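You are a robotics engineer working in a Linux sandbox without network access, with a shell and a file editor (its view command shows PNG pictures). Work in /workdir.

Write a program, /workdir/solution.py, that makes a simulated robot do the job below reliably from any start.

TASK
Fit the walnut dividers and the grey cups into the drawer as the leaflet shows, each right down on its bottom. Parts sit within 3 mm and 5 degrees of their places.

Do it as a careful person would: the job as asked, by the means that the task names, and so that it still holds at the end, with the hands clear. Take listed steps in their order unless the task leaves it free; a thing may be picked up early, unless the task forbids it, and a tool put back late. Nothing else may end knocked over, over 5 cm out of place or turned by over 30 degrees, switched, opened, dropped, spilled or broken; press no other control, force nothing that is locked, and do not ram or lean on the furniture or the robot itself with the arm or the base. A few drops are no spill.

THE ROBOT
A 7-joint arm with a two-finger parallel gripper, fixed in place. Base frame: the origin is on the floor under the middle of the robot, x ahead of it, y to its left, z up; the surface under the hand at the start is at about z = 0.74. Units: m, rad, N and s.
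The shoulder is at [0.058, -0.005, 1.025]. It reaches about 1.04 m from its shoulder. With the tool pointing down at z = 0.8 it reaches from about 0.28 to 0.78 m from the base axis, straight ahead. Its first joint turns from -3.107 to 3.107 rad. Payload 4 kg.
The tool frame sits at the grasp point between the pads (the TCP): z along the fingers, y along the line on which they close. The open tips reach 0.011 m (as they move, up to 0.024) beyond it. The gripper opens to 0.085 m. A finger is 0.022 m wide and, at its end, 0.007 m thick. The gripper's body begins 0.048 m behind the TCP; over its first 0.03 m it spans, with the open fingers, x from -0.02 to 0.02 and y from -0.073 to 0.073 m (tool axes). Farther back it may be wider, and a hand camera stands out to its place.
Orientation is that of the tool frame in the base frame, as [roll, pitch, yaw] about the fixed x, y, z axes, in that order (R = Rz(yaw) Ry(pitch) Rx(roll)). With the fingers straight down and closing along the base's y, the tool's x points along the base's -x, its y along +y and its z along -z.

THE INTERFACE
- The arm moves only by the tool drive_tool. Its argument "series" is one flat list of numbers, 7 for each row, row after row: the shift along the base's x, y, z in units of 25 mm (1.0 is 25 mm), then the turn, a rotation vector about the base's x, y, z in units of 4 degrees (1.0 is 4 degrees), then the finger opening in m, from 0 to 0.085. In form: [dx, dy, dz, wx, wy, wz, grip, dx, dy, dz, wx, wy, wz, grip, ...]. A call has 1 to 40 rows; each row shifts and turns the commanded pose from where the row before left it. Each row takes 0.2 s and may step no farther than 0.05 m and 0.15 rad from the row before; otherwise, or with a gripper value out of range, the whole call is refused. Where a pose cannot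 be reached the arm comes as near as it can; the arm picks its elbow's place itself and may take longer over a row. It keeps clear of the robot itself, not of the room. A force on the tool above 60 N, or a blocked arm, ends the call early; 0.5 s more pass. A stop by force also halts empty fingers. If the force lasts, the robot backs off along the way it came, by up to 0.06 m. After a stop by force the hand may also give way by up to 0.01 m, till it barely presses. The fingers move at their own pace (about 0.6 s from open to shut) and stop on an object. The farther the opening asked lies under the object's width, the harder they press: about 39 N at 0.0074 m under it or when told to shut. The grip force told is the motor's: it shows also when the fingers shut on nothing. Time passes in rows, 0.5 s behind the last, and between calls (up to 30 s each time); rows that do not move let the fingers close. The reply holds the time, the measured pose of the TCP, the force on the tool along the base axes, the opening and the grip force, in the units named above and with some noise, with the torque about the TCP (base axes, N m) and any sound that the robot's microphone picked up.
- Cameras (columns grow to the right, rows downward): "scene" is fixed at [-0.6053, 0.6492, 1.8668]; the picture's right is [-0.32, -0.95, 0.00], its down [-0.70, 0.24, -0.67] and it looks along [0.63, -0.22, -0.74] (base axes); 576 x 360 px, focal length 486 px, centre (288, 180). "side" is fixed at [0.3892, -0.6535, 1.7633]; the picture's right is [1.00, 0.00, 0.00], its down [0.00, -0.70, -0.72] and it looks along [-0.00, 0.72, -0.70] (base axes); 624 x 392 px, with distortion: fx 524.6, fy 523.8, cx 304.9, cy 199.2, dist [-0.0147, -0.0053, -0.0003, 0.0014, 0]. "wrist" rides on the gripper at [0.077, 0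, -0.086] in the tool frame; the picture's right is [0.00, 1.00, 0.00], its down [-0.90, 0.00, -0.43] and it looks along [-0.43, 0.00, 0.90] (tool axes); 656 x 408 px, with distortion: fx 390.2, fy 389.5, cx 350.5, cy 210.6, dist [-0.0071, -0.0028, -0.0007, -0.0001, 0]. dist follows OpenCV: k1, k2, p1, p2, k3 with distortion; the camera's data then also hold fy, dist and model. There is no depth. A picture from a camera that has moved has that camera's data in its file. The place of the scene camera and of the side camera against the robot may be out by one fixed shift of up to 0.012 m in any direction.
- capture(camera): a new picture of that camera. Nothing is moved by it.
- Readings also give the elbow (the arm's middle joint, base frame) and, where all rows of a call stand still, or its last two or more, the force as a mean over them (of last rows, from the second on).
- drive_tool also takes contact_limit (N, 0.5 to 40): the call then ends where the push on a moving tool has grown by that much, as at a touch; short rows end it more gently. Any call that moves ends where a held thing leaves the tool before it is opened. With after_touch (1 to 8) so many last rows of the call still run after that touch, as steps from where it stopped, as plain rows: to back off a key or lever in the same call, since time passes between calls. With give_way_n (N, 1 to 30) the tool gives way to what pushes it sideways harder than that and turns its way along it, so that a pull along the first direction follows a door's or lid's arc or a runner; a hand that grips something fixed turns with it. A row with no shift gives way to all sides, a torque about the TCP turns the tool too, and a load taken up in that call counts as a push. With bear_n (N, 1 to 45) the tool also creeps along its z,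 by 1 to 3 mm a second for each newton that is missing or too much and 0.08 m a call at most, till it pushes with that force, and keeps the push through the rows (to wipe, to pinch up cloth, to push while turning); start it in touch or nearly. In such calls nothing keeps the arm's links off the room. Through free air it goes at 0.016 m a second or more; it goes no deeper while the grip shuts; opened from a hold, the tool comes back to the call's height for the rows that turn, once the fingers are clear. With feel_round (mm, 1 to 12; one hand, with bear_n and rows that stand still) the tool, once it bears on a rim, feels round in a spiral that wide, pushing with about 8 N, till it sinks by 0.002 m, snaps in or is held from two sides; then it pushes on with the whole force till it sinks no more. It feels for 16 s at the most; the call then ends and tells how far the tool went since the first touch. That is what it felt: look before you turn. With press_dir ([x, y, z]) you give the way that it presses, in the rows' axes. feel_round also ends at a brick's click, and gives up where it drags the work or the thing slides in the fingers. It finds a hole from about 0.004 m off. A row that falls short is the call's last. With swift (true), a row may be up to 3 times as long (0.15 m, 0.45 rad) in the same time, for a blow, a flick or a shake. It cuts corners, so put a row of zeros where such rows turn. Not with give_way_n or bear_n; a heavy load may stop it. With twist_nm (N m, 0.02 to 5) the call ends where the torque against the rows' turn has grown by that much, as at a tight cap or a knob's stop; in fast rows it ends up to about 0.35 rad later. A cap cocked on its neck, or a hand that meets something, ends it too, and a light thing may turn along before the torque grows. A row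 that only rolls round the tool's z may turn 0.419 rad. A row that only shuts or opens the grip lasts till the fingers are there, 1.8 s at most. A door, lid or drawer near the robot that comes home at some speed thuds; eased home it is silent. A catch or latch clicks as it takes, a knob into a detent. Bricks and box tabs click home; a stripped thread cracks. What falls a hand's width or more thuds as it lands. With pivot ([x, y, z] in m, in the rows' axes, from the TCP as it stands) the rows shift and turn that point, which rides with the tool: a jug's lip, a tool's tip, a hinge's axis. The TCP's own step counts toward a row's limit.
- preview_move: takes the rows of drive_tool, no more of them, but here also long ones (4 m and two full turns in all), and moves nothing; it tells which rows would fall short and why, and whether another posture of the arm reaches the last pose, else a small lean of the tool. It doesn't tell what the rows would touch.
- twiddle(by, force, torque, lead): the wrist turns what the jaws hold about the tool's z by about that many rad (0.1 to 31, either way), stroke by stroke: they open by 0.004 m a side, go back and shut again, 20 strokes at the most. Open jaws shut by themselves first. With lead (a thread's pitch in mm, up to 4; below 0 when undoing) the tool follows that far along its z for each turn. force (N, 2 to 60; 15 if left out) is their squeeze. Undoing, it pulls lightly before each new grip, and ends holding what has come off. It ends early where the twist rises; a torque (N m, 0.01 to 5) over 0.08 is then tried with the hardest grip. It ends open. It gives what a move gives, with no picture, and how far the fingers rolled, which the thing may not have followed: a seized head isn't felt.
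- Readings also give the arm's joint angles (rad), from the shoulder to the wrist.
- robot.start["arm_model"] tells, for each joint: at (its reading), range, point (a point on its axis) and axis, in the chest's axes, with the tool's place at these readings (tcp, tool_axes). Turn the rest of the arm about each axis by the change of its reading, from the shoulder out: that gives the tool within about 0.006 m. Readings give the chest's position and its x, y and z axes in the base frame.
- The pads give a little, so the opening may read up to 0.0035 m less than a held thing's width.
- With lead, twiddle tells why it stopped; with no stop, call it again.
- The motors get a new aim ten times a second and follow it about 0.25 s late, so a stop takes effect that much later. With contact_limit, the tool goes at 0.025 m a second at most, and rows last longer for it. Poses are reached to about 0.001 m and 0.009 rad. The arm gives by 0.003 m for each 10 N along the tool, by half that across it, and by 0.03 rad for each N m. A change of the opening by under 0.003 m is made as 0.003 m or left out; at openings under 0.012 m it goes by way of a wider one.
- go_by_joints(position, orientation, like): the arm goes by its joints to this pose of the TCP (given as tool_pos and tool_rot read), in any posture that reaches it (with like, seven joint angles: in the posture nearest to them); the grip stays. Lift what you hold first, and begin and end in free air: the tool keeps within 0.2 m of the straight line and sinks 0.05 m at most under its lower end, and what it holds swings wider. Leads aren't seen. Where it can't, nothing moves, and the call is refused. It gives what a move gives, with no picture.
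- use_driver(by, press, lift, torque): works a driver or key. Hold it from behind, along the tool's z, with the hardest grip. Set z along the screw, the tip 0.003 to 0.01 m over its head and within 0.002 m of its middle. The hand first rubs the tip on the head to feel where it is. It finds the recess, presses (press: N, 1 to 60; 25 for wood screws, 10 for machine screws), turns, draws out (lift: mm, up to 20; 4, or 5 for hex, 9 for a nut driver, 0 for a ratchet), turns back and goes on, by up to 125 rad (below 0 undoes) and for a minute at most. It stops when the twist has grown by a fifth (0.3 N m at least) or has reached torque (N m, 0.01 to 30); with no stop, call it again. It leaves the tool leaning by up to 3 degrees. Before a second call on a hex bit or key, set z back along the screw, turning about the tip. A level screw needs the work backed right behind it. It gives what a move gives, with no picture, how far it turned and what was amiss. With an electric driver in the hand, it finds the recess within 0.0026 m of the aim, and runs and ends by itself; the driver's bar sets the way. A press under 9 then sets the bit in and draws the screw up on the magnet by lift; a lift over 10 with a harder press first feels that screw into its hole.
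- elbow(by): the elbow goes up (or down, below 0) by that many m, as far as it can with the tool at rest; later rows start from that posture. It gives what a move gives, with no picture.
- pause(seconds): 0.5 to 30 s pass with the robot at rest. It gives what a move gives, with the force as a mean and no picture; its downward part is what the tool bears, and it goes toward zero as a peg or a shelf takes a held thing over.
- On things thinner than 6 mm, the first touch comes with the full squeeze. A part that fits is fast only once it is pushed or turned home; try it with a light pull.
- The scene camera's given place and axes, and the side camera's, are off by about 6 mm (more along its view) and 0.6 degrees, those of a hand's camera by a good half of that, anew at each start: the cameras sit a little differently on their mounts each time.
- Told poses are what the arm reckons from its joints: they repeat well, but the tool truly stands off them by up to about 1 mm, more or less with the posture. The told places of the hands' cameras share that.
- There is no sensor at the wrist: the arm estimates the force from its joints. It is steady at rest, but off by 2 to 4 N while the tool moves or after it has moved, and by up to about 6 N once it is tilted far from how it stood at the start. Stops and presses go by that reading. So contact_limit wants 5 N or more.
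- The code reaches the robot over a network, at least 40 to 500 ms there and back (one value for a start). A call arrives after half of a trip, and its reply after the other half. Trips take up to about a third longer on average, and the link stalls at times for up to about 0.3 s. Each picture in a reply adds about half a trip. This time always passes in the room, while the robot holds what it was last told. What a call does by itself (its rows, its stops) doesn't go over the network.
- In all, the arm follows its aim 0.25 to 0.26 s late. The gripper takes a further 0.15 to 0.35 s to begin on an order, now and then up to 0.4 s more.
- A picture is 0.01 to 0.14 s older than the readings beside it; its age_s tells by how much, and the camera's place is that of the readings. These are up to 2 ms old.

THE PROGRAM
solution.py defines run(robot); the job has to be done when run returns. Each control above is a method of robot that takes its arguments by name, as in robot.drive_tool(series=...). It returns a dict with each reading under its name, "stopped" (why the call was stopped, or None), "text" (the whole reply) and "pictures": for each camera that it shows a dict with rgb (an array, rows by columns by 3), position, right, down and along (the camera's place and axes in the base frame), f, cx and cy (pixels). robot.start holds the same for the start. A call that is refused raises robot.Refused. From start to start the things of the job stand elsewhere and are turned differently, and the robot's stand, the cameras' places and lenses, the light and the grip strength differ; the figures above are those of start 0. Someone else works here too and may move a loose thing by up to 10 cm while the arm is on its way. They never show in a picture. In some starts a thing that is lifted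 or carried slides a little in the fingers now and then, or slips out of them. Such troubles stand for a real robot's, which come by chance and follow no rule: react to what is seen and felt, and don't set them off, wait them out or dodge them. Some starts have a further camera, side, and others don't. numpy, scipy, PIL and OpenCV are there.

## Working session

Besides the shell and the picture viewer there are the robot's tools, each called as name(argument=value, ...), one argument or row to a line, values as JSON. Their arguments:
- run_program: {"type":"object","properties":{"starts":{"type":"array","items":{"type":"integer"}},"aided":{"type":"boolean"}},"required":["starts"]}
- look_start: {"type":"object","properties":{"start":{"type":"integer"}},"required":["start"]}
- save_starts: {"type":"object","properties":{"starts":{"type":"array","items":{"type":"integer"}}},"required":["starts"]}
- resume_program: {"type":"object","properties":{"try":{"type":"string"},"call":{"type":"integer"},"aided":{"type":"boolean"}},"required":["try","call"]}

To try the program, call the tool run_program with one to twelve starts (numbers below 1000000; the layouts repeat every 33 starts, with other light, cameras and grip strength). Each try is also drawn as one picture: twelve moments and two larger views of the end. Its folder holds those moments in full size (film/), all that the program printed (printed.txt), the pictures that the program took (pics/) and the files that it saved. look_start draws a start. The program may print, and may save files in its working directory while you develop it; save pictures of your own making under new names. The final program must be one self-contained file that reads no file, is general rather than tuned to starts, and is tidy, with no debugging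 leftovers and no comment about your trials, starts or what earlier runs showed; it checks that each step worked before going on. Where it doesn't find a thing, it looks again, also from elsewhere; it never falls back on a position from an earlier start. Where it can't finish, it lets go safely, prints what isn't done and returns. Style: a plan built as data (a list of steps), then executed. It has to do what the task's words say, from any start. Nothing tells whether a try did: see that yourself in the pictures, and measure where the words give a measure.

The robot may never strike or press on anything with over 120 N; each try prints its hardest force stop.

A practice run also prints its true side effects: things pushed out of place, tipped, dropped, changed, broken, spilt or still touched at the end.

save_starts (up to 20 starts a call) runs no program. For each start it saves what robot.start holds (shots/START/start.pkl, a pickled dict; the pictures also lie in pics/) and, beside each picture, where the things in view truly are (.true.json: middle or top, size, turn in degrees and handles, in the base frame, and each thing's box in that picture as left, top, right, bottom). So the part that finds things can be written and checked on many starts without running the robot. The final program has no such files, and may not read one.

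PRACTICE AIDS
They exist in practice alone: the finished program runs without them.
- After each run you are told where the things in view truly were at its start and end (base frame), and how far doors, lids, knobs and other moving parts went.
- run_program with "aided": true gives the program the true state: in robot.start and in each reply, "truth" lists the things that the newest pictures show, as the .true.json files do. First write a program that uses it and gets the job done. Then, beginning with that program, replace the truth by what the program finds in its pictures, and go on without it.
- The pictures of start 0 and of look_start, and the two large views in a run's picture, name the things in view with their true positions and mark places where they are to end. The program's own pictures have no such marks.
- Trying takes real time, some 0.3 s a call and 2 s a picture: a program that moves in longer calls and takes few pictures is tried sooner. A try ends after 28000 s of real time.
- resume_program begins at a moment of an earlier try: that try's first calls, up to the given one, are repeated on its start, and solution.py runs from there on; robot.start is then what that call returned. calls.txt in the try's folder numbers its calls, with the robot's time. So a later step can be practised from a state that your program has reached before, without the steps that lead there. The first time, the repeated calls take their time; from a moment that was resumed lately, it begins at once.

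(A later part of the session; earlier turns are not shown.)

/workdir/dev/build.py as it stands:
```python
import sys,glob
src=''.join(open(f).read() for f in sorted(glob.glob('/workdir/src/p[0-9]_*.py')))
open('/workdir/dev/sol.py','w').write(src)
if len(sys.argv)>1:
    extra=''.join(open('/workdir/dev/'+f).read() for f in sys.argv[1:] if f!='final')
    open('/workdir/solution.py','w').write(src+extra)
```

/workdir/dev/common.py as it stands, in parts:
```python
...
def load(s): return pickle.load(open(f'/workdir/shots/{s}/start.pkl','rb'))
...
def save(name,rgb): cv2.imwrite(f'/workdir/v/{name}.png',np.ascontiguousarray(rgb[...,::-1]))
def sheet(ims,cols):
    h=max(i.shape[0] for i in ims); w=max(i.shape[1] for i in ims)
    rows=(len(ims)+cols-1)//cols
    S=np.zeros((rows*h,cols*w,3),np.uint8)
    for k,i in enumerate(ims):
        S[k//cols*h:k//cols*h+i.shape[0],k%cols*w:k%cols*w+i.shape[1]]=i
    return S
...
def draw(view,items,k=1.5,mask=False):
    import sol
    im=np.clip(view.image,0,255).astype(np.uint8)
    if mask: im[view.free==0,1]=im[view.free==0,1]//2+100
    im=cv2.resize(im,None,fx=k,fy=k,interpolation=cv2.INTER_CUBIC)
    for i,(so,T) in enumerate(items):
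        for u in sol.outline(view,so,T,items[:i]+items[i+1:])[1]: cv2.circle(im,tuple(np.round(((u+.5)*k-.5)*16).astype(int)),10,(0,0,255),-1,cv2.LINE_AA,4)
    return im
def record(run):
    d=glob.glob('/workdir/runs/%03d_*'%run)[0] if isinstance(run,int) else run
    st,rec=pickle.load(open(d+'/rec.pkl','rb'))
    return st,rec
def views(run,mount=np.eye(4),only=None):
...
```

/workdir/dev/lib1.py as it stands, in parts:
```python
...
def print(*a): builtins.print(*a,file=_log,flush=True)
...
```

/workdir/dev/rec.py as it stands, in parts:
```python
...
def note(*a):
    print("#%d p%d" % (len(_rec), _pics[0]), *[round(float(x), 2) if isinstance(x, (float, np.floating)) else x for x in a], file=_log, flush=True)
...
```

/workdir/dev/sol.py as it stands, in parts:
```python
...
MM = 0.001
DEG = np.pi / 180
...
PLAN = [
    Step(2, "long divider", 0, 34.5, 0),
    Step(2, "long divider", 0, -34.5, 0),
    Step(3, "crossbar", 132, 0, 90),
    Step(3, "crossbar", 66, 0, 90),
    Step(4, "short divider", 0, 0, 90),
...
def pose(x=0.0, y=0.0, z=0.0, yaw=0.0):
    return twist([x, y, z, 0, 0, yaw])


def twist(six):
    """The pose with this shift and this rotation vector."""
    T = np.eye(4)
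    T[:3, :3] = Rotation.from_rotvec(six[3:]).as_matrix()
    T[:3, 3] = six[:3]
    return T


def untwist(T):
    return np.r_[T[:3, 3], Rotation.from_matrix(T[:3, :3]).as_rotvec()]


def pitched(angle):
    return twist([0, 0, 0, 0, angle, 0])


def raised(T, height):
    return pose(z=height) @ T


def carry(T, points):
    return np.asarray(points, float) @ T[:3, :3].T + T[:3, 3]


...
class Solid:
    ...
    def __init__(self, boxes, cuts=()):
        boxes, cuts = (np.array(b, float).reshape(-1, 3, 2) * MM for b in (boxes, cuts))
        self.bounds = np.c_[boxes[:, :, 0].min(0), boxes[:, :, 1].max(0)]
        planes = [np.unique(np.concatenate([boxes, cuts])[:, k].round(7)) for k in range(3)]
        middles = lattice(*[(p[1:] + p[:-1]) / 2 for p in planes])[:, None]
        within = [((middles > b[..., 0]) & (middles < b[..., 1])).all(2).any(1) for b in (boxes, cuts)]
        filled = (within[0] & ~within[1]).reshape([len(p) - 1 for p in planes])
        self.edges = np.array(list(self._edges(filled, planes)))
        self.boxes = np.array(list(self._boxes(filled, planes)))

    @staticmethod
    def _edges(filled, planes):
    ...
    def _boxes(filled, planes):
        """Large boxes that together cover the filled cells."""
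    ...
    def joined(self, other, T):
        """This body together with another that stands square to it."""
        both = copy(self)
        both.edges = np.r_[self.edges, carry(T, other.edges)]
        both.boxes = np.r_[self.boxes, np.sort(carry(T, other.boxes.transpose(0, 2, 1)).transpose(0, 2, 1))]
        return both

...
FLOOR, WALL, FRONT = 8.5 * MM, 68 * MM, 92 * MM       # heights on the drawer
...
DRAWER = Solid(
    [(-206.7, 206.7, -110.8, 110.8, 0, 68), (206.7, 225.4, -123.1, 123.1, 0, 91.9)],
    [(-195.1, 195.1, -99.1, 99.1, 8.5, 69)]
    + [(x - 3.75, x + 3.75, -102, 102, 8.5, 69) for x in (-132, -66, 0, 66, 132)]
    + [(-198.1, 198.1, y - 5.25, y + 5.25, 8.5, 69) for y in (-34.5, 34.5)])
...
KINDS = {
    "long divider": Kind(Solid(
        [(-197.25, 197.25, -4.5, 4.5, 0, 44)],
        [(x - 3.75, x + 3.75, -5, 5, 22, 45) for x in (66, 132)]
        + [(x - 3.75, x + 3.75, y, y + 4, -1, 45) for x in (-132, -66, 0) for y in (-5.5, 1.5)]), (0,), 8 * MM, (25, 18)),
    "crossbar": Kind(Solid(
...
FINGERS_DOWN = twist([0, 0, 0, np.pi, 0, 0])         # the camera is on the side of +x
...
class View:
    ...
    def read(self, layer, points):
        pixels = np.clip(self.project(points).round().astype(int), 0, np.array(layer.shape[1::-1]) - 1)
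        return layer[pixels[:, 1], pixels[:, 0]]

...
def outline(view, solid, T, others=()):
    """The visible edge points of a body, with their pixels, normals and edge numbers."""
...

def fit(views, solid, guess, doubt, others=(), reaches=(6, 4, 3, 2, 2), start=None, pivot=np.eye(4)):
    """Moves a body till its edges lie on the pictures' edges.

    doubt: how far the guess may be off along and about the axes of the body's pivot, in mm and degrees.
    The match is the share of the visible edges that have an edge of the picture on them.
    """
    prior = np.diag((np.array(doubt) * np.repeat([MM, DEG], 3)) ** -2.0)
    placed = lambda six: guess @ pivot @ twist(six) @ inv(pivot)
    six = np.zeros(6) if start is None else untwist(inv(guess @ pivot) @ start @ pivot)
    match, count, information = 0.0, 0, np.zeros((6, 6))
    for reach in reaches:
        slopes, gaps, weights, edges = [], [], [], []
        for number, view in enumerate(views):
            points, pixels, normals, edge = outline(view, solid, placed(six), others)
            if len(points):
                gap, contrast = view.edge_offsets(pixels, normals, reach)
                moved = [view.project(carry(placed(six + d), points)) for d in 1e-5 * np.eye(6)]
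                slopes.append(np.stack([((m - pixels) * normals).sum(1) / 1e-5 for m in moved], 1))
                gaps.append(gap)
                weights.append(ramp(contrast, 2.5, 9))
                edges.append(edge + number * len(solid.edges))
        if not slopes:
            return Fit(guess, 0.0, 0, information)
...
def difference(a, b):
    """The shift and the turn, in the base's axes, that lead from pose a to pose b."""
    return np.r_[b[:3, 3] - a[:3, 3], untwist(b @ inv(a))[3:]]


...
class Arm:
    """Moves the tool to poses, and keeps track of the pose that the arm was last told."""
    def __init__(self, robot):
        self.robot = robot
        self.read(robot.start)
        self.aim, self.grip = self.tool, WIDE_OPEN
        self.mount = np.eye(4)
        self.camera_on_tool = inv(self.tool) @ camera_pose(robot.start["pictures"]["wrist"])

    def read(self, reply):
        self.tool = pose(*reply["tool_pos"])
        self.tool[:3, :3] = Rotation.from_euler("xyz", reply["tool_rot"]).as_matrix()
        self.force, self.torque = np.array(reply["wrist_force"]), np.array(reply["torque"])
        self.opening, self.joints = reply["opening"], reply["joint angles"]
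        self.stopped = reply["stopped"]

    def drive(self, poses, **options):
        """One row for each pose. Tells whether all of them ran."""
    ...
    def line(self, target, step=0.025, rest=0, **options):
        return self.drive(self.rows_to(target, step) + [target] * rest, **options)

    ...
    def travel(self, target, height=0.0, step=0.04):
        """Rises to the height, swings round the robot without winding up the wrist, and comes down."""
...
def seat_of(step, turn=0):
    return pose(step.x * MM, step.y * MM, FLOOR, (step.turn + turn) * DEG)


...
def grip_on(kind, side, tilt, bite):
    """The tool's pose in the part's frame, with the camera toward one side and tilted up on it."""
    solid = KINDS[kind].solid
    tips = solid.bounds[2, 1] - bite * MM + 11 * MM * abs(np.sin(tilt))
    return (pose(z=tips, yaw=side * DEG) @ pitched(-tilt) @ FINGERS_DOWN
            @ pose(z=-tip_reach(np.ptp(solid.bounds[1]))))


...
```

View /workdir/v/show.png

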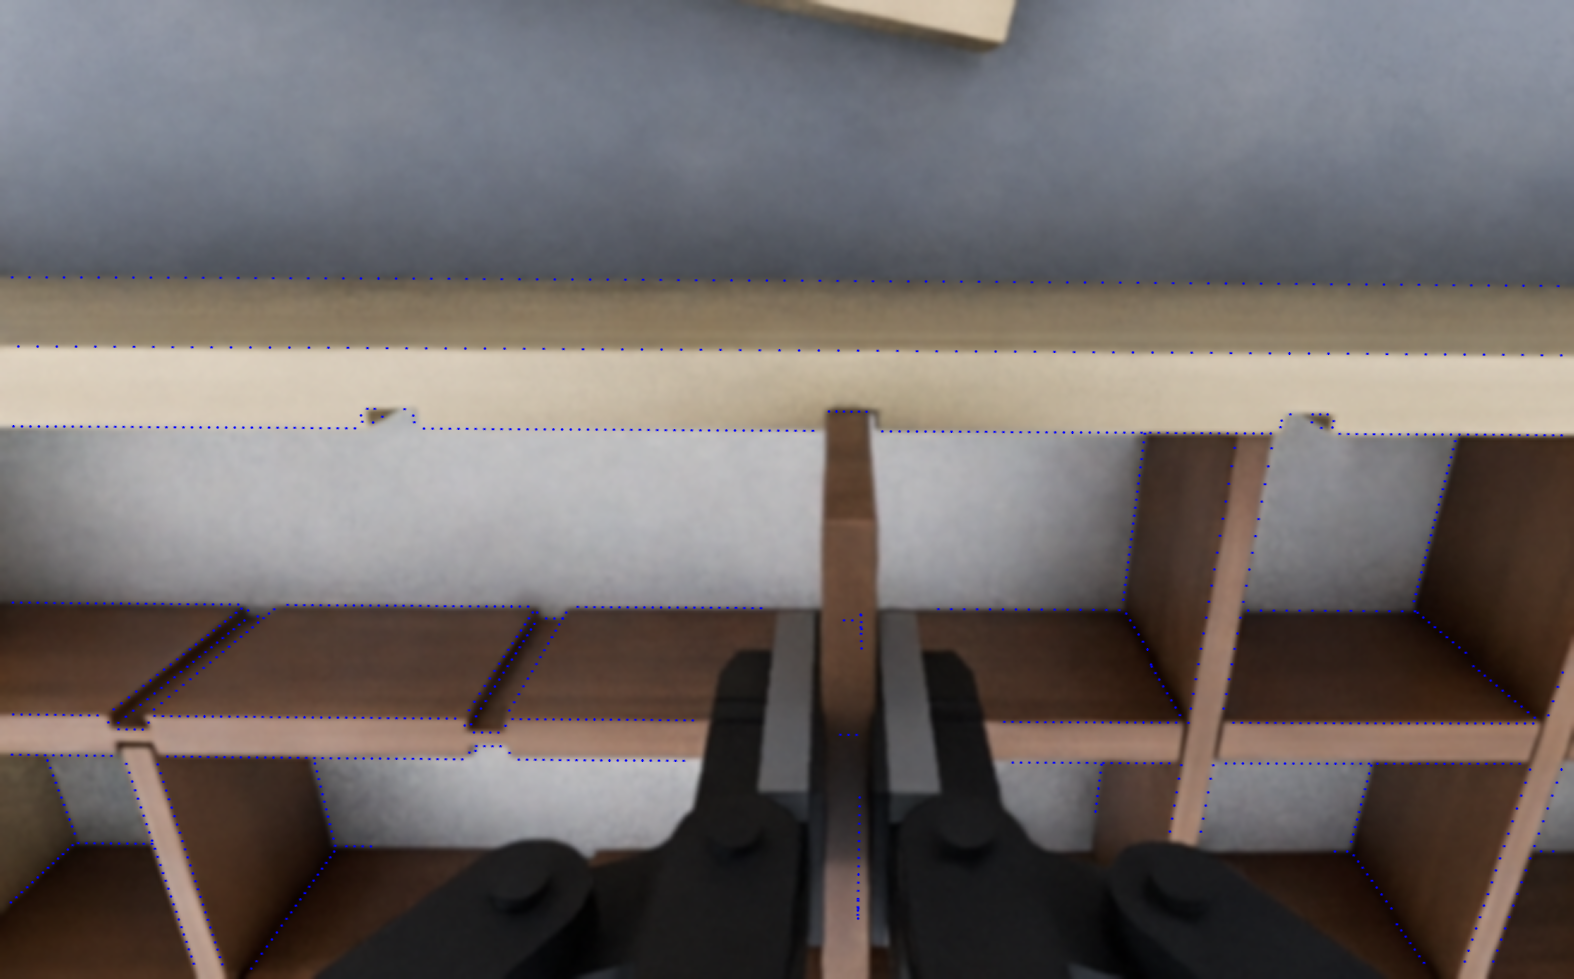

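```bash
cd /workdir/dev; cat probe1.py | head -60; cat x1.py | head -50; grep -h shut ../runs/021_start[025]/log.txt | awk '{print $4,$NF}' | tr '\n' ';'; ls ../runs
```

```text
def run(robot):
    arm = Arm(robot)
    def at(az, r, z):
        T = pose(0.06 + r * np.cos(az * DEG), r * np.sin(az * DEG), z, az * DEG - 45 * DEG) @ FINGERS_DOWN
        return within_reach(T, T[:3, 3], 0.72)
    def go(T, h=0):
        for k in range(4):
            try:
                arm.travel(T, h); break
            except Trouble as e:
                note("    blocked", azimuth(arm.tool) / DEG, arm.tool[:3, 3], np.array(arm.joints), _rec[-1][2]["elbow"])
                before = arm.tool
                rep = robot.elbow(by=-0.04 if arm.joints[2] < 0 else 0.1); arm.read(rep)
                note("    swung", np.array(arm.joints), rep["elbow"], difference(before, arm.tool) / MM, rep["text"].split("\n")[-1])
        note(round(azimuth(arm.tool) / DEG), arm.tool[:3, 3], np.array(arm.joints), _rec[-1][2]["elbow"])
    for r, z, az in [(0.45, 1.08, 100), (0.56, 1.08, 105), (0.55, 0.9, 105), (0.68, 0.9, 110), (0.82, 0.9, 100)]:
        go(at(45, 0.5, 0.95), 0.95)
        go(at(az, r, z))
        go(at(az, r, z + 0.05))
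    go(at(45, 0.5, 0.95), 0.95)
    T = at(60, 0.55, 0.95); go(T)
    rep = robot.go_by_joints(position=list(T[:3, 3]), orientation=list(Rotation.from_matrix(T[:3, :3]).as_euler("xyz")), like=[60 * DEG - .9, 0.6, -1.0, 1.5, 0.5, 1.2, -45 * DEG])
    arm.read(rep); arm.aim = T; note(np.array(arm.joints), rep["elbow"])
    for a in (70, 80, 90, 100, 110, 60, 30): go(at(a, 0.55, 0.95))

def _insert(self, step, held, turn):
    arm, solid = self.arm, KINDS[step.kind].solid
    seat = seat_of(step, turn); half = solid.bounds[0, 1]
    over = lambda height: raised(self.drawer @ seat, height - FLOOR)
    hover = WALL + 8 * MM
    arm.travel(over(hover + half * DEG) @ inv(held), CARRY)
    view = arm.look()
    held = self.in_hand(view, solid, held)
    there = fit([view], self.filled, self.drawer, (2, 2, 0.5, 0.05, 0.05, 0.3), [(solid, arm.tool @ held)], pivot=pose(*seat[:2, 3], WALL))
    self.drawer = there.pose
    error = lambda: untwist(inv(over(0)) @ arm.tool @ held) / U
    for dx, dy in [(0, 4), (0, 0), (0, -1), (0, 1), (-1, 0), (1, 0), (0, -4), (3, 0)]:
        top = self.line_up(over(hover) @ pose(dx * MM, dy * MM), held, half)
        note("OFFSET", dx, dy)
        for h in (70, 68, 67, 66, 65, 64, 63, 62, 60, 58):
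            ok = arm.drive(arm.rows_to(raised(top, h * MM - hover), 0.003) + [raised(top, h * MM - hover)] * 2)
            note(" h", h, error().round(1), arm.force, arm.torque, arm.opening / MM)
            if not ok or error()[2] - h > 2.5: break
        arm.drive(arm.rows_to(top, 0.004) + [top])
        self.in_hand(arm.look(), solid, held)
    raise Trouble("end")
Job.insert = _insert
8.7 38.9;8.7 38.6;6.1 37.4;6.1 37.1;6.1 37.5;6.1 37.3;6.1 37.0;6.1 37.7;6.1 37.1;6.1 37.3;57.4 18.0;56.6 18.0;57.4 18.6;8.8 19.4;8.8 19.9;5.9 18.7;5.9 18.7;5.9 18.4;5.9 18.5;5.9 19.2;5.9 18.7;5.9 18.9;5.9 17.9;5.9 18.4;8.9 34.5;8.9 34.4;5.9 33.0;5.9 33.5;5.9 33.0;5.9 33.4;5.9 32.9;5.9 33.3;5.9 33.4;5.9 33.9;57.0 20.4;57.0 20.6;57.3 20.8;002_start1
004_start4
005_start4
006_start4
007_start4
008_start15
008_start16
008_start19
008_start2
008_start20
008_start7
009_start16
010_start16
011_start16
012_start4
013_start4
014_start4
015_start4
016_start4
017_start4
018_start4
019_start4
020_start4
021_start0
021_start19
021_start2
021_start5
```

```bash
cd /workdir/dev; cat > probe2.py <<'E'

def run(robot):
    arm = Arm(robot)
    T0 = pose(0.50, -0.1, 0.95, 10 * DEG) @ FINGERS_DOWN
    arm.travel(T0)
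    def err(): return difference(T0, arm.tool) / U
    note("start", err())
    for d in list(np.arange(0, 2.5, 0.3)) + list(np.arange(2.4, -1, -0.3)):
        arm.drive([pose(y=d * MM) @ T0] * 2); note("step y", d, err())
    for d in np.arange(0, 1.3, 0.2):
        arm.drive([T0 @ pose(yaw=-d * DEG)] * 2); note("step yaw", d, err())
    def gbj(T):
        t = _rec[-1][2]["t"]
        rep = robot.go_by_joints(position=[float(v) for v in T[:3, 3]], orientation=[float(v) for v in Rotation.from_matrix(T[:3, :3]).as_euler("xyz")], like=list(arm.joints))
        arm.read(rep); arm.aim = T
        return rep["t"] - t, rep["text"].split("\n")[-1][:100]
    for d in (0, 0.3, 0.6, 0.9, 0.45, -0.4):
        try:
            r = gbj(pose(y=d * MM, x=-d * MM) @ T0 @ pose(yaw=-d * 0.3 * DEG)); note("gbj", d, err(), r, np.array(arm.joints))
        except robot.Refused as e: note("refused", e)
        arm.drive([arm.aim] * 2); note("   rest", err())
        top = arm.aim
        for h in (5, 10):
            arm.line(raised(top, -h * MM), 1.5 * MM, contact_limit=7); note("   down", h, err())
        arm.line(raised(top, -50 * MM), 4 * MM, contact_limit=7); note("   down", 50, err())
        arm.line(top); note("   up", err())
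E
python3 build.py probe2.py rec.py
```

```text
(no output)
```

run_program(
  starts=[2],
)

```text
start 2: the program ran to its end; ended at 90 s after 65 calls; force stops 0; side effects: none; picture: runs/022_start2/film.png
truly, at the start (base frame, m): long divider middle [0.649, -0.095, 0.77], turned -100.0 degrees; long divider middle [0.689, -0.103, 0.77], turned -100.0 degrees; notched crossbar middle [0.464, 0.165, 0.77], turned -72.0 degrees; notched crossbar middle [0.477, 0.125, 0.77], turned -72.0 degrees; short divider middle [0.376, -0.426, 0.77], turned -105.0 degrees; short divider middle [0.364, -0.469, 0.77], turned -105.0 degrees; short divider middle [0.353, -0.513, 0.77], turned -105.0 degrees; short divider middle [0.655, -0.424, 0.77], turned -81.0 degrees; short divider middle [0.663, -0.469, 0.77], turned -81.0 degrees; short divider middle [0.67, -0.513, 0.77], turned -81.0 degrees; square cup middle [0.404, 0.379, 0.769], turned 91.0 degrees; square cup middle [0.505, 0.257, 0.769], turned 79.0 degrees; square cup middle [0.734, 0.229, 0.769], turned -63.0 degrees; narrow slotted block middle [0.47, 0.145, 0.751], turned -72.0 degrees; long slotted block middle [0.669, -0.099, 0.751], turned -10.0 degrees; grooved drawer middle [0.465, -0.155, 0.786], turned -90.0 degrees
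truly, at the end (base frame, m): long divider middle [0.649, -0.095, 0.77], turned -100.0 degrees; long divider middle [0.689, -0.103, 0.77], turned -100.0 degrees; notched crossbar middle [0.464, 0.165, 0.77], turned -72.0 degrees; notched crossbar middle [0.477, 0.125, 0.77], turned -72.0 degrees; short divider middle [0.376, -0.426, 0.77], turned -105.0 degrees; short divider middle [0.364, -0.469, 0.77], turned -105.0 degrees; short divider middle [0.353, -0.513, 0.77], turned -105.0 degrees; short divider middle [0.655, -0.424, 0.77], turned -81.0 degrees; short divider middle [0.663, -0.469, 0.77], turned -81.0 degrees; short divider middle [0.67, -0.513, 0.77], turned -81.0 degrees; square cup middle [0.404, 0.379, 0.769], turned 91.0 degrees; square cup middle [0.505, 0.257, 0.769], turned 79.0 degrees; square cup middle [0.734, 0.229, 0.769], turned -63.0 degrees; grooved drawer middle [0.465, -0.155, 0.786], turned -90.0 degrees; long slotted block middle [0.669, -0.099, 0.751], turned -10.0 degrees; narrow slotted block middle [0.47, 0.145, 0.751], turned -72.0 degrees
```

```bash
cd /workdir; cat runs/022*/log.txt | sed 's/  */ /g' | cut -c1-220
```

```text
#1 p0 start [-0.2 0.6 -0.4 0.07 0.13 0.08]
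#2 p0 step y 0.0 [-0.7 -0.2 -0.5 0.07 0.13 0.08]
#3 p0 step y 0.3 [-0.7 -0.2 -0.5 0.07 0.13 0.08]
#4 p0 step y 0.6 [ 0.1 0.7 -0.4 0.07 0.13 0.08]
#5 p0 step y 0.9 [ 0.1 0.7 -0.3 0.07 0.13 0.08]
#6 p0 step y 1.2 [ 0.1 0.7 -0.4 0.07 0.13 0.08]
#7 p0 step y 1.5 [ 0.1 0.7 -0.4 0.07 0.13 0.08]
#8 p0 step y 1.8 [-0.3 2.1 -0.3 0.07 0.13 0.08]
#9 p0 step y 2.1 [-0.3 2.1 -0.4 0.07 0.13 0.08]
#10 p0 step y 2.4 [-0.3 2.1 -0.4 0.07 0.13 0.08]
#11 p0 step y 2.4 [-0.3 2.1 -0.4 0.07 0.13 0.08]
#12 p0 step y 2.1 [-0.3 2.1 -0.4 0.07 0.13 0.08]
#13 p0 step y 1.8 [-0.3 2.1 -0.4 0.07 0.13 0.08]
#14 p0 step y 1.5 [-0.3 2.1 -0.4 0.07 0.13 0.08]
#15 p0 step y 1.2 [-0.3 0.6 -0.4 0.07 0.13 0.08]
#16 p0 step y 0.9 [-0.3 0.7 -0.4 0.07 0.13 0.08]
#17 p0 step y 0.6 [-0.3 0.7 -0.4 0.07 0.13 0.08]
#18 p0 step y 0.3 [-0.3 0.7 -0.4 0.07 0.13 0.08]
#19 p0 step y 0.0 [-0.3 0.7 -0.4 0.07 0.13 0.08]
#20 p0 step y -0.3 [-0.1 -0.9 -0.3 0.07 0.13 0.08]
#21 p0 step y -0.6 [ 0. -0.8 -0.3 0.07 0.13 0.08]
#22 p0 step y -0.9 [ 0. -0.8 -0.3 0.07 0.13 0.08]
#23 p0 step yaw 0.0 [-0.1 -0.9 -0.3 0.07 0.13 0.08]
#24 p0 step yaw 0.2 [-0.1 -0.8 -0.3 0.07 0.13 0.08]
#25 p0 step yaw 0.4 [-0.1 -0.9 -0.3 0.07 0.13 0.6 ]
#26 p0 step yaw 0.6 [-0.1 -0.8 -0.3 0.07 0.13 0.6 ]
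#27 p0 step yaw 0.8 [-0.1 -0.8 -0.3 0.07 0.13 0.6 ]
#28 p0 step yaw 1.0 [-0.1 -0.8 -0.3 0.07 0.13 1.12]
#29 p0 step yaw 1.2 [-0.1 -0.8 -0.3 0.07 0.13 1.12]
#30 p0 gbj 0 [ 0.8 -0.1 -0.4 0.07 0.13 0.08] (0.9000000000000057, 'chest axes: [[1.0, 0.0, 0.0], [0.0, 1.0, 0.0], [0.0, 0.0, 1.0]]') [-0.36 0.44 -0.2 1.63 0.09 1.09 0.32]
#31 p0 rest [ 0.8 0. -0.5 0.07 0.13 0.08]
#32 p0 down 5 [-0.1 0.2 -4.5 0.07 0.13 0.08]
#33 p0 down 10 [ 0.1 0. -9.6 0.07 0.13 0.08]
#34 p0 down 50 [ -0.1 0.2 -49.5 0.05 0.24 0.08]
#35 p0 up [-0.3 0.2 1.1 0.07 0.13 0.08]
#36 p0 gbj 0.3 [-0.4 -0.1 0.4 0.07 0.13 0.08] (0.8999999999999986, 'chest axes: [[1.0, 0.0, 0.0], [0.0, 1.0, 0.0], [0.0, 0.0, 1.0]]') [-0.36 0.44 -0.19 1.63 0.09 1.09 0.32]
#37 p0 rest [-0.4 -0.1 0.4 0.07 0.13 0.08]
#38 p0 down 5 [-0.1 0. -4.8 0.07 0.13 0.08]
#39 p0 down 10 [ -0.5 0.2 -10. 0.05 0.24 0.08]
#40 p0 down 50 [ -0.5 -0.1 -49.3 0.05 0.24 0.08]
#41 p0 up [-0.4 0. 1.3 0.07 0.13 0.08]
#42 p0 gbj 0.6 [-0.4 0.2 -0.6 0.07 0.13 0.08] (0.8999999999999986, 'chest axes: [[1.0, 0.0, 0.0], [0.0, 1.0, 0.0], [0.0, 0.0, 1.0]]') [-0.36 0.44 -0.19 1.63 0.09 1.09 0.32]
#43 p0 rest [-0.4 0.2 -0.4 0.07 0.13 0.08]
#44 p0 down 5 [-0.8 0.8 -4.8 0.07 0.13 0.08]
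#45 p0 down 10 [ -0.8 0.5 -10.1 0.07 0.13 0.08]
#46 p0 down 50 [ -0.6 0.9 -50.1 0.05 0.24 0.08]
#47 p0 up [-0.9 0.5 0.8 0.07 0.13 0.08]
#48 p0 gbj 0.9 [-0.7 0.6 0.4 0.07 0.13 0.08] (0.7999999999999972, 'chest axes: [[1.0, 0.0, 0.0], [0.0, 1.0, 0.0], [0.0, 0.0, 1.0]]') [-0.35 0.44 -0.18 1.63 0.09 1.09 0.32]
#49 p0 rest [-0.7 0.6 0.5 0.07 0.13 0.08]
#50 p0 down 5 [-1.2 1.4 -5.1 0.07 0.13 0.08]
#51 p0 down 10 [ -0.8 1.2 -10.2 0.05 0.24 0.08]
#52 p0 down 50 [ -0.9 0.7 -49.5 0.05 0.24 0.08]
#53 p0 up [-0.6 0.7 1.1 0.07 0.13 0.08]
#54 p0 gbj 0.45 [-0.6 0.8 -0.5 0.07 0.13 0.08] (0.8999999999999915, 'chest axes: [[1.0, 0.0, 0.0], [0.0, 1.0, 0.0], [0.0, 0.0, 1.0]]') [-0.35 0.44 -0.18 1.63 0.08 1.08 0.33]
#55 p0 rest [-0.6 0.8 -0.3 0.07 0.13 0.08]
#56 p0 down 5 [-0.1 0.8 -5.3 0.07 0.13 0.08]
#57 p0 down 10 [ -0.5 0.3 -10.1 0.05 0.24 0.08]
#58 p0 down 50 [ -0.6 -0.2 -49.6 0.05 0.24 0.08]
#59 p0 up [-0.4 0.5 1.7 0.09 0.02 0.08]
#60 p0 gbj -0.4 [ 0.3 -0.5 -0.1 0.07 0.13 0.08] (0.9000000000000057, 'chest axes: [[1.0, 0.0, 0.0], [0.0, 1.0, 0.0], [0.0, 0.0, 1.0]]') [-0.35 0.44 -0.17 1.63 0.08 1.09 0.33]
#61 p0 rest [ 0.3 -0.4 0.1 0.07 0.13 0.08]
#62 p0 down 5 [ 0.6 -0.5 -5. 0.07 0.13 0.08]
#63 p0 down 10 [ 1.1 -0.2 -9.6 0.07 0.13 0.08]
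#64 p0 down 50 [ 0.4 -0.4 -49.4 0.05 0.24 0.08]
#65 p0 up [ 0.2 -0.5 0.7 0.07 0.13 0.08]
#65 p0 real 51.79 cpu 0.63
```

```bash
cd /workdir/dev; python3 - <<'E'
import sys; sys.path.insert(0,'/workdir/dev')
from common import *
import re
st,rec=record('/workdir/runs/021_start2')
print(set(re.sub(r'[-\d.]+','N',r[2]['stopped']) for r in rec if r[2].get('stopped')))
E
cat > probe2.py <<'E'

def run(robot):
    arm = Arm(robot)
    rng = np.random.default_rng(0)
    def gbj(T):
        rep = robot.go_by_joints(position=[float(v) for v in T[:3, 3]], orientation=[float(v) for v in Rotation.from_matrix(T[:3, :3]).as_euler("xyz")], like=list(arm.joints))
        arm.read(rep); arm.aim = T
    for x, y, yaw, tilt in [(0.5, -0.1, 10, 0), (0.38, 0.2, 90, 0), (0.6, 0.1, -90, 10), (0.4, -0.3, 0, 20)]:
        T0 = pose(x, y, 0.97, yaw * DEG) @ pitched(-tilt * DEG) @ FINGERS_DOWN
        arm.travel(T0); gbj(T0)
        def err(): return difference(arm.aim, arm.tool) / U
        def stat(name, E): note(name, "mean", np.mean(E, 0), "std", np.std(E, 0))
        note("AT", x, y, err())
        for step, opts in [(1.5, dict(contact_limit=7)), (5, dict(contact_limit=7)), (5, {})]:
            E = []
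            for h in range(1, 7):
                arm.line(raised(T0, -h * 5 * MM), step * MM + 1e-6, **opts); E.append(err())
            stat(f"down {step} {bool(opts)}", E)
            arm.line(T0)
        for size in (1.2, 3):
            E = []
            for k in range(5):
                w = rng.normal(size=3); w *= size * DEG / norm(w)
                arm.drive([T0 @ twist([0, 0, 0, *w])] * 2 + [T0] * 2); E.append(err())
            stat(f"kick rot {size}", E)
        for size in (4, 10):
            E = []
            for k in range(5):
                w = rng.normal(size=3); w *= size * MM / norm(w)
                arm.drive([pose(*w) @ T0] * 2 + [T0] * 2); E.append(err())
            stat(f"kick pos {size}", E)
E
python3 build.py probe2.py rec.py
```

```text
{"stopped in row N: the force on the tool changed by as much as was asked; the commanded pose now lies on the row's line, as far along as the tool got"}
```

run_program(
  starts=[2],
)

```text
start 2: the program ran to its end; ended at 231 s after 172 calls; force stops 0; side effects: none; picture: runs/023_start2/film.png
truly, at the start (base frame, m): long divider middle [0.649, -0.095, 0.77], turned -100.0 degrees; long divider middle [0.689, -0.103, 0.77], turned -100.0 degrees; notched crossbar middle [0.464, 0.165, 0.77], turned -72.0 degrees; notched crossbar middle [0.477, 0.125, 0.77], turned -72.0 degrees; short divider middle [0.376, -0.426, 0.77], turned -105.0 degrees; short divider middle [0.364, -0.469, 0.77], turned -105.0 degrees; short divider middle [0.353, -0.513, 0.77], turned -105.0 degrees; short divider middle [0.655, -0.424, 0.77], turned -81.0 degrees; short divider middle [0.663, -0.469, 0.77], turned -81.0 degrees; short divider middle [0.67, -0.513, 0.77], turned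 -81.0 degrees; square cup middle [0.404, 0.379, 0.769], turned 91.0 degrees; square cup middle [0.505, 0.257, 0.769], turned 79.0 degrees; square cup middle [0.734, 0.229, 0.769], turned -63.0 degrees; narrow slotted block middle [0.47, 0.145, 0.751], turned -72.0 degrees; long slotted block middle [0.669, -0.099, 0.751], turned -10.0 degrees; grooved drawer middle [0.465, -0.155, 0.786], turned -90.0 degrees
truly, at the end (base frame, m): long divider middle [0.649, -0.095, 0.77], turned -100.0 degrees; long divider middle [0.689, -0.103, 0.77], turned -100.0 degrees; notched crossbar middle [0.464, 0.165, 0.77], turned -72.0 degrees; notched crossbar middle [0.477, 0.125, 0.77], turned -72.0 degrees; short divider middle [0.376, -0.426, 0.77], turned -105.0 degrees; short divider middle [0.364, -0.469, 0.77], turned -105.0 degrees; short divider middle [0.353, -0.513, 0.77], turned -105.0 degrees; short divider middle [0.655, -0.424, 0.77], turned -81.0 degrees; short divider middle [0.663, -0.469, 0.77], turned -81.0 degrees; short divider middle [0.67, -0.513, 0.77], turned -81.0 degrees; square cup middle [0.404, 0.379, 0.769], turned 91.0 degrees; square cup middle [0.505, 0.257, 0.769], turned 79.0 degrees; square cup middle [0.734, 0.229, 0.769], turned -63.0 degrees; grooved drawer middle [0.465, -0.155, 0.786], turned -90.0 degrees; wide slotted block middle [0.364, -0.469, 0.751], turned -105.0 degrees; wide slotted block middle [0.663, -0.469, 0.751], turned -81.0 degrees
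```

```bash
cd /workdir; cat runs/023*/log.txt | sed 's/  */ /g' | cut -c1-220
```

```text
#2 p0 AT 0.5 -0.1 [-0.3 0.5 -0.4 -0.05 0.11 0.31]
#8 p0 down 1.5 True mean [ 0.2 -0.02 0.17 -0.04 0.05 -0.2 ] std [0.34 0.12 0.19 0.01 0.06 0. ]
#15 p0 down 5 True mean [ 0.1 -0.13 0.62 -0.02 0.05 -0.2 ] std [0.2 0.27 0.11 0.04 0.06 0. ]
#22 p0 down 5 False mean [ 0.27 -0.03 0.45 -0.02 0.04 -0.2 ] std [0.09 0.18 0.31 0.04 0.06 0. ]
#28 p0 kick rot 1.2 mean [ 0.16 -0.14 0.44 -0.07 0.18 -0.09] std [0.14 0.21 0.15 0.16 0.13 0. ]
#33 p0 kick rot 3 mean [ 0.22 -0.12 0.76 -0.1 -0.05 0.1 ] std [0.07 0.33 0.32 0.12 0.14 0.06]
#38 p0 kick pos 4 mean [-0.08 0.1 0.7 -0.24 0.19 0.2 ] std [0.16 0.17 0.17 0. 0. 0. ]
#43 p0 kick pos 10 mean [-0.24 0. 0.48 -0.24 0.19 0.2 ] std [0.29 0.14 0.23 0. 0. 0. ]
#45 p0 AT 0.38 0.2 [ 0.2 0.1 -0.3 -0.11 -0.03 -0.1 ]
#51 p0 down 1.5 True mean [ 0.25 -0.07 0.42 -0.15 -0.03 -0.03] std [0.14 0.12 0.23 0.05 0. 0.05]
#58 p0 down 5 True mean [ 0.17 0.02 0.48 -0.17 -0.03 -0.03] std [0.5 0.07 0.25 0.06 0. 0.05]
#65 p0 down 5 False mean [-0.1 0.23 0.62 -0.17 -0.03 -0.03] std [0.17 0.07 0.2 0.06 0. 0.05]
#71 p0 kick rot 1.2 mean [-0.3 -0.06 0.54 0.02 0.04 -0.06] std [0.18 0.22 0.16 0.11 0.06 0.06]
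#76 p0 kick rot 3 mean [-0.38 -0.18 0.8 0.11 -0.02 -0.01] std [0.29 0.18 0.13 0.1 0.15 0.13]
#81 p0 kick pos 4 mean [-0.34 -0.08 0.56 0. 0.05 -0.06] std [0.29 0.25 0.19 0. 0.06 0.06]
#86 p0 kick pos 10 mean [-0.3 -0.28 0.4 0. 0.09 -0.06] std [0.15 0.27 0.17 0. 0. 0.06]
#88 p0 AT 0.6 0.1 [ 0.4 0. -0.2 0.09 -0.2 -0.03]
#94 p0 down 1.5 True mean [ 0. -0.03 0.27 0.09 -0.09 -0.05] std [0.45 0.28 0.17 0. 0. 0. ]
#101 p0 down 5 True mean [ 0.3 0.12 0.73 0.09 -0.11 -0.05] std [0.2 0.13 0.11 0. 0.04 0.01]
#108 p0 down 5 False mean [ 0.28 -0.02 0.53 0.09 -0.13 -0.05] std [0.16 0.2 0.35 0. 0.05 0.01]
#114 p0 kick rot 1.2 mean [ 0.16 -0.22 0.76 0.01 0.01 0.02] std [0.08 0.15 0.27 0.16 0.11 0.1 ]
#119 p0 kick rot 3 mean [ 0.24 -0.16 0.66 0.05 -0.01 0.06] std [0.24 0.1 0.15 0.22 0.11 0.07]
#124 p0 kick pos 4 mean [ 0. -0.14 0.46 -0.03 -0.09 0. ] std [0.14 0.3 0.19 0. 0. 0. ]
#129 p0 kick pos 10 mean [ 0.04 -0.28 0.54 -0.03 -0.09 0. ] std [0.29 0.25 0.1 0. 0. 0. ]
#131 p0 AT 0.4 -0.3 [-0.3 0.1 0. -0.09 -0.11 0.14]
#137 p0 down 1.5 True mean [-0.08 0.08 0.18 -0.09 -0.11 0.14] std [0.3 0.36 0.31 0. 0. 0. ]
#144 p0 down 5 True mean [ 0.15 -0.15 0.58 -0.07 -0.09 0.17] std [0.13 0.25 0.29 0.02 0.04 0.04]
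#151 p0 down 5 False mean [ 0.17 0.05 0.47 -0.09 -0.11 0.2 ] std [0.32 0.28 0.21 0. 0. 0. ]
#157 p0 kick rot 1.2 mean [-0.24 0.14 0.78 0. 0.06 -0.04] std [0.3 0.31 0.07 0.1 0.07 0.15]
#162 p0 kick rot 3 mean [-0.18 0.24 0.84 -0.02 0.06 0.06] std [0.17 0.1 0.24 0.13 0.19 0.08]
#167 p0 kick pos 4 mean [ 0.06 0.06 0.34 -0.06 0.05 -0. ] std [0.19 0.21 0.23 0.06 0.14 0.02]
#172 p0 kick pos 10 mean [-0.02 0.1 0.56 -0.01 0.14 -0. ] std [0.15 0.24 0.29 0.05 0.03 0.02]
#172 p0 real 143.91 cpu 1.22
```

```bash
cd /workdir/dev; python3 - <<'E'
import re
p='/workdir/src/p1_model.py'; s=open(p).read()
s=s.replace("""        self.boxes = np.array(list(self._boxes(filled, planes)))
""","""        self.boxes = np.array(list(self._boxes(filled, planes)))
        self.owners = np.zeros(len(self.edges), int)        # of each edge: which of the joined bodies it is on
""")
s=s.replace("""        both.boxes = np.r_[""","""        both.owners = np.r_[self.owners, other.owners + self.owners.max() + 1]
        both.boxes = np.r_[""")
open(p,'w').write(s)
p='/workdir/src/p2_vision.py'; s=open(p).read()
s=s.replace("start=None, pivot=np.eye(4)):\n    \"\"\"Moves","start=None, pivot=np.eye(4), owner=None):\n    \"\"\"Moves")
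s=s.replace("""            points, pixels, normals, edge = outline(view, solid, placed(six), others)
""","""            seen = outline(view, solid, placed(six), others)
            points, pixels, normals, edge = seen if owner is None else (a[solid.owners[seen[3]] == owner] for a in seen)
""")
s=s.replace("""    The match is the share""","""    owner: of a joined body, the one whose edges alone count.
    The match is the share""")
open(p,'w').write(s)
E
python3 build.py; cat > t13.py <<'E'
import sys; sys.path.insert(0,'/workdir/dev')
from common import *
import sol
from sol import *
sol.note=lambda *a:None
d=glob.glob('/workdir/runs/%s*'%sys.argv[1])[0]
marks=pickle.load(open(d+'/marks.pkl','rb')); mount=marks[0][2]['mount']
V=views(d,mount); filled=DRAWER
for k,m in enumerate(marks):
    step=PLAN[k]; end=marks[k+1][0] if k+1<len(marks) else 1e9
    vs=[v for v in V if m[0]<v.call<=end][1:5]
    if k>=2:
      for v in vs:
        if v.opening>0.01 and step.kind!='cup': continue
        seat=seat_of(step); D=m[1]['drawer']; piv=pose(*seat[:2,3],WALL)
        h=carry(inv(D),v.tool[:3,3])[2]-(0.043 if step.kind!='cup' else 0.066)
        oth=[(KINDS[step.kind].solid,raised(D@seat,h-FLOOR))]
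        b=fit([v],filled,D,(2,2,.5,.05,.05,.3),oth,pivot=piv)
        out=[]
        for o in (0,1,2):
            f=fit([v],filled,b.pose,(.6,.6,.05,.01,.01,.1),oth,(2.5,2,2),pivot=piv,owner=o)
            out.append((untwist(inv(b.pose@piv)@f.pose@piv)[:2]/MM,f.count,f.match))
        tr=[np.round(carry(inv(D),t['centre'])[:2]*1000,1) for t in v.truth if t['name']=='long divider']
        dr=[np.round(carry(inv(D),t['centre'])[:2]*1000-[9.35,0],1) for t in v.truth if 'drawer' in t['name']]
        print(k,step.kind[:2],int(h/MM),'drawer',out[0][0],out[0][1],'L1',out[1][0]-out[0][0],out[1][1],'L2',out[2][0]-out[0][0],out[2][1], *tr,*dr)
    filled=filled.joined(KINDS[step.kind].solid,seat_of(step))
    if k==9: break
E
python3 t13.py 021_start2; python3 t13.py 021_start5
```

```text
2 cr 100 drawer [ 0.1 -0. ] 653 L1 [-0.33 -0.07] 399 L2 [-0.35  0.02] 395 [ 0.5 34.4] [  0.5 -34.6] [ 1.2 -0.7]
2 cr 64 drawer [ 0.1  -0.11] 509 L1 [-0.32  0.04] 427 L2 [-0.25  0.1 ] 396 [ 0.5 34.4] [  0.5 -34.6] [ 1.2 -0.7]
2 cr 60 drawer [ 0.09 -0.06] 495 L1 [-0.28  0.02] 428 L2 [-0.23  0.  ] 392 [ 0.5 34.4] [  0.5 -34.6] [ 1.2 -0.7]
2 cr 23 drawer [0.06 0.1 ] 280 L1 [-0.1  -0.12] 391 L2 [-0.19 -0.17] 244 [ 0.5 34.4] [  0.5 -34.6] [ 1.2 -0.7]
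3 cr 97 drawer [ 0.07 -0.04] 551 L1 [-0.27  0.06] 509 L2 [-0.41 -0.06] 491 [ 0.5 34.8] [  0.6 -34.2] [ 1.2 -0.2]
3 cr 64 drawer [ 0.19 -0.19] 313 L1 [-0.47  0.14] 535 L2 [-0.09  0.27] 525 [ 0.5 34.8] [  0.6 -34.2] [ 1.2 -0.2]
3 cr 58 drawer [ 0.15 -0.19] 284 L1 [-0.35  0.14] 532 L2 [-0.19  0.26] 526 [ 0.5 34.8] [  0.6 -34.2] [ 1.2 -0.2]
3 cr 21 drawer [0.16 0.02] 64 L1 [-0.33 -0.04] 466 L2 [-0.3  -0.07] 348 [ 0.5 34.8] [  0.6 -34.2] [ 1.2 -0.2]
4 sh 97 drawer [-0.02 -0.16] 371 L1 [-0.04  0.17] 535 L2 [-0.29  0.13] 523 [ 0.6 34.6] [  0.6 -34.4] [ 1.2 -0.4]
4 sh 47 drawer [ 0.33 -0.37] 119 L1 [-0.53  0.33] 546 L2 [-0.53  0.34] 552 [ 0.6 34.6] [ -0.4 -34.4] [ 1.2 -0.4]
4 sh 10 drawer [-0. -0.] 0 L1 [-0.2  -0.02] 506 L2 [ 0.06 -0.07] 241 [ 0.6 34.6] [ -0.4 -35.4] [ 1.2 -0.4]
5 sh 98 drawer [ 0.   -0.02] 433 L1 [0.06 0.11] 383 L2 [-0.1  -0.15] 312 [ 0.8 34.5] [ -0.1 -34.5] [ 1.5 -0.5]
5 sh 47 drawer [ 0.07 -0.  ] 351 L1 [-0.28  0.18] 447 L2 [-0.41 -0.2 ] 353 [ 0.8 34.5] [ -0.1 -34.5] [ 1.5 -0.5]
6 sh 97 drawer [0.03 0.02] 612 L1 [-0.03 -0.02] 0 L2 [-0.12 -0.06] 455 [ 0.7 34.4] [ -0.3 -35.6] [ 1.3 -0.6]
6 sh 63 drawer [0.07 0.03] 616 L1 [-0.07 -0.03] 0 L2 [-0.21 -0.06] 522 [ 0.7 34.4] [ -0.3 -35.6] [ 1.3 -0.6]
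6 sh 47 drawer [0.05 0.03] 546 L1 [-0.05 -0.03] 0 L2 [-0.08 -0.07] 517 [ 0.7 34.4] [ -0.3 -35.6] [ 1.3 -0.6]
6 sh 27 drawer [ 0.14 -0.05] 407 L1 [-0.14  0.05] 0 L2 [-0.27  0.01] 483 [ 0.7 34.4] [ -0.3 -35.6] [ 0.3 -0.6]
7 sh 99 drawer [ 0.14 -0.04] 510 L1 [-0.31  0.03] 497 L2 [-0.44  0.12] 218 [ 0.3 34.4] [  0.2 -34.6] [ 0.9 -0.6]
7 sh 65 drawer [ 0.37 -0.04] 378 L1 [-0.5  0.1] 519 L2 [-0.35 -0.1 ] 44 [ 0.3 34.4] [  0.2 -34.6] [ 0.9 -0.6]
7 sh 63 drawer [ 0.41 -0.04] 373 L1 [-0.58  0.07] 522 L2 [-0.55 -0.16] 42 [ 0.3 34.4] [  0.2 -34.6] [ 0.9 -0.6]
7 sh 62 drawer [ 0.47 -0.03] 375 L1 [-0.61  0.09] 523 L2 [-0.53 -0.28] 43 [ 0.3 34.4] [  0.2 -34.6] [ 0.9 -0.6]
2 cr 98 drawer [0.03 0.03] 654 L1 [ 0.04 -0.09] 392 L2 [-0.29 -0.03] 394 [ 0.9 32.9] [  0.2 -35.7] [ 0.7 -1.7]
2 cr 58 drawer [ 0.04 -0.01] 495 L1 [-0.09 -0.02] 431 L2 [-0.2  -0.06] 398 [ 0.9 32.9] [  0.2 -35.7] [ 0.7 -1.7]
2 cr 21 drawer [0.03 0.06] 279 L1 [-0.03 -0.05] 400 L2 [-0.14 -0.32] 259 [ 0.9 32.9] [  0.2 -35.7] [ 0.7 -1.7]
3 cr 99 drawer [ 0.02 -0.05] 557 L1 [-0.22  0.07] 514 L2 [-0.33 -0.03] 477 [ 1.4 33.3] [  0.7 -35.3] [ 1.2 -1.3]
3 cr 60 drawer [ 0.14 -0.2 ] 297 L1 [-0.47  0.2 ] 542 L2 [0.01 0.27] 519 [ 1.4 33.3] [  0.7 -35.3] [ 1.2 -1.3]
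3 cr 22 drawer [ 0.15 -0.03] 71 L1 [-0.25  0.04] 483 L2 [-0.24 -0.06] 366 [ 1.4 33.3] [  0.7 -35.3] [ 1.2 -1.3]
4 sh 97 drawer [-0.17 -0.  ] 375 L1 [0.09 0.01] 541 L2 [-0.13 -0.06] 517 [ 1.4 33.3] [  0.7 -35.3] [ 1.2 -1.3]
4 sh 47 drawer [ 0.26 -0.44] 124 L1 [-0.35  0.46] 555 L2 [-0.39  0.37] 549 [ 1.4 33.3] [  0.7 -35.3] [ 1.2 -1.3]
5 sh 98 drawer [-0.02  0.09] 429 L1 [ 0.22 -0.07] 409 L2 [-0.03 -0.19] 307 [ 1.7 33.3] [  1.  -35.3] [ 1.6 -1.3]
5 sh 46 drawer [-0.02 -0.02] 351 L1 [0.31 0.07] 461 L2 [-0.5  -0.12] 338 [ 1.7 33.3] [  1.  -35.3] [ 1.6 -1.3]
6 sh 97 drawer [ 0.08 -0.14] 632 L1 [-0.08  0.14] 0 L2 [-0.05  0.19] 461 [ 0.8 34.5] [  0.9 -34.8] [ 1.4 -0.8]
6 sh 63 drawer [ 0.02 -0.08] 615 L1 [-0.02  0.08] 0 L2 [0.06 0.09] 527 [ 0.8 34.5] [  0.9 -34.8] [ 1.4 -0.8]
6 sh 48 drawer [-0.05 -0.02] 531 L1 [0.05 0.02] 0 L2 [0.33 0.04] 518 [ 0.8 34.5] [  0.9 -34.8] [ 1.4 -0.8]
7 sh 97 drawer [ 0.07 -0.07] 551 L1 [-0.2  0.1] 490 L2 [-0.55  0.2 ] 231 [ 1.4 34. ] [  1.4 -35.3] [ 2.  -1.4]
7 sh 62 drawer [-0.08 -0.05] 382 L1 [0.3  0.12] 535 L2 [-0.19 -0.09] 96 [ 1.4 34. ] [  1.4 -35.3] [ 2.  -1.4]
7 sh 46 drawer [ 0.18 -0.01] 361 L1 [-0.18  0.01] 540 L2 [ 0.04 -0.24] 37 [ 1.4 34. ] [  1.4 -35.3] [ 2.  -1.4]
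8 sh 98 drawer [ 0.   -0.02] 603 L1 [-0.87  0.02] 377 L2 [0.85 0.03] 139 [ 1.  34.4] [  1.1 -34.9] [ 1.6 -0.9]
8 sh 63 drawer [-0.    0.01] 543 L1 [ 0.03 -0.03] 426 L2 [-0.73 -0.03] 71 [ 1.  34.4] [  1.1 -34.9] [ 1.6 -0.9]
8 sh 47 drawer [0.03 0.04] 472 L1 [-0.2 -0.1] 442 L2 [-0.17 -0.21] 16 [ 1.  34.4] [  1.1 -34.9] [ 1.6 -0.9]
9 sh 97 drawer [-0.    0.13] 438 L1 [-0.64 -0.48] 294 L2 [0.3  0.07] 143 [ 1.  32.9] [  1.1 -35. ] [ 1.6 -1. ]
9 sh 63 drawer [0.01 0.13] 414 L1 [ 0.01 -0.47] 280 L2 [ 0.51 -0.03] 58 [ 1.  32.9] [  1.1 -35. ] [ 1.6 -1. ]
9 sh 47 drawer [0.06 0.13] 402 L1 [-0.63 -0.5 ] 290 L2 [ 0.64 -0.08] 19 [ 1.  32.9] [  1.1 -35. ] [ 1.6 -1. ]
```

```bash
cd /workdir/dev; python3 - <<'E'
import sys; sys.path.insert(0,'/workdir/dev')
from common import *
import sol
from sol import *
sol.note=lambda *a:None
U=np.repeat([MM,DEG],3)
d='/workdir/runs/021_start2'
marks=pickle.load(open(d+'/marks.pkl','rb')); mount=marks[7][2]['mount']; cot=marks[7][2]['camera_on_tool']
V=views(d,mount,only=(58,59,60))
filled=DRAWER
for step in PLAN[:7]: filled=filled.joined(KINDS[step.kind].solid,seat_of(step))
D=marks[7][1]['drawer']; so=KINDS['short divider'].solid; seat=seat_of(PLAN[7])
held=inv(grip_on('short divider',0,4*DEG,25)); ims=[]
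for v in V[57:60]:
    tool=v.told@inv(cot); print('tool picture-reading',difference(v.tool,tool)/U)
    f=fit([v],so,tool@held,(3,1,3,.1,3,.4),reaches=(7,5,3,2,2),pivot=inv(held)@pose(z=.02))
    b=fit([v],filled,D,(2,2,.5,.05,.05,.3),[(so,f.pose)],pivot=pose(0,.069,WALL))
    o=fit([v],filled,b.pose,(.6,.6,.05,.01,.01,.1),[(so,f.pose)],(2.5,2,2),pivot=pose(0,.069,WALL),owner=0)
    print('part in tool',untwist(inv(tool@held)@f.pose)/U,'rel filled',untwist(inv(b.pose@seat)@f.pose)/U,'rel drawer',untwist(inv(o.pose@seat)@f.pose)/U)
    ims.append(draw(v,[(so,f.pose),(filled,o.pose)],6)[150*6:260*6,310*6:395*6])
save('show',sheet(ims,3))
E
```

```text
tool picture-reading [ 0.65  1.14 -0.06  0.24 -0.04 -0.09]
part in tool [-0.19 -0.58 -1.74 -0.05 -0.28 -0.12] rel filled [ 0.13  1.39 88.5   0.09 -0.28 -0.01] rel drawer [ 0.17  1.53 88.5   0.09 -0.28 -0.  ]
tool picture-reading [ 0.32  0.99 -0.19  0.25 -0.   -0.11]
part in tool [-0.54 -0.64 -2.27 -0.04 -0.11 -0.08] rel filled [-0.43  0.22 53.35  0.33  0.05 -0.09] rel drawer [-0.38  0.64 53.36  0.33  0.05 -0.08]
tool picture-reading [ 0.77  1.08  0.08  0.18 -0.01 -0.03]
part in tool [-0.1  -0.65 -1.57 -0.03  0.55 -0.13] rel filled [-0.35  0.65 52.14  0.24  0.36 -0.06] rel drawer [-0.31  1.   52.15  0.24  0.36 -0.06]
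```

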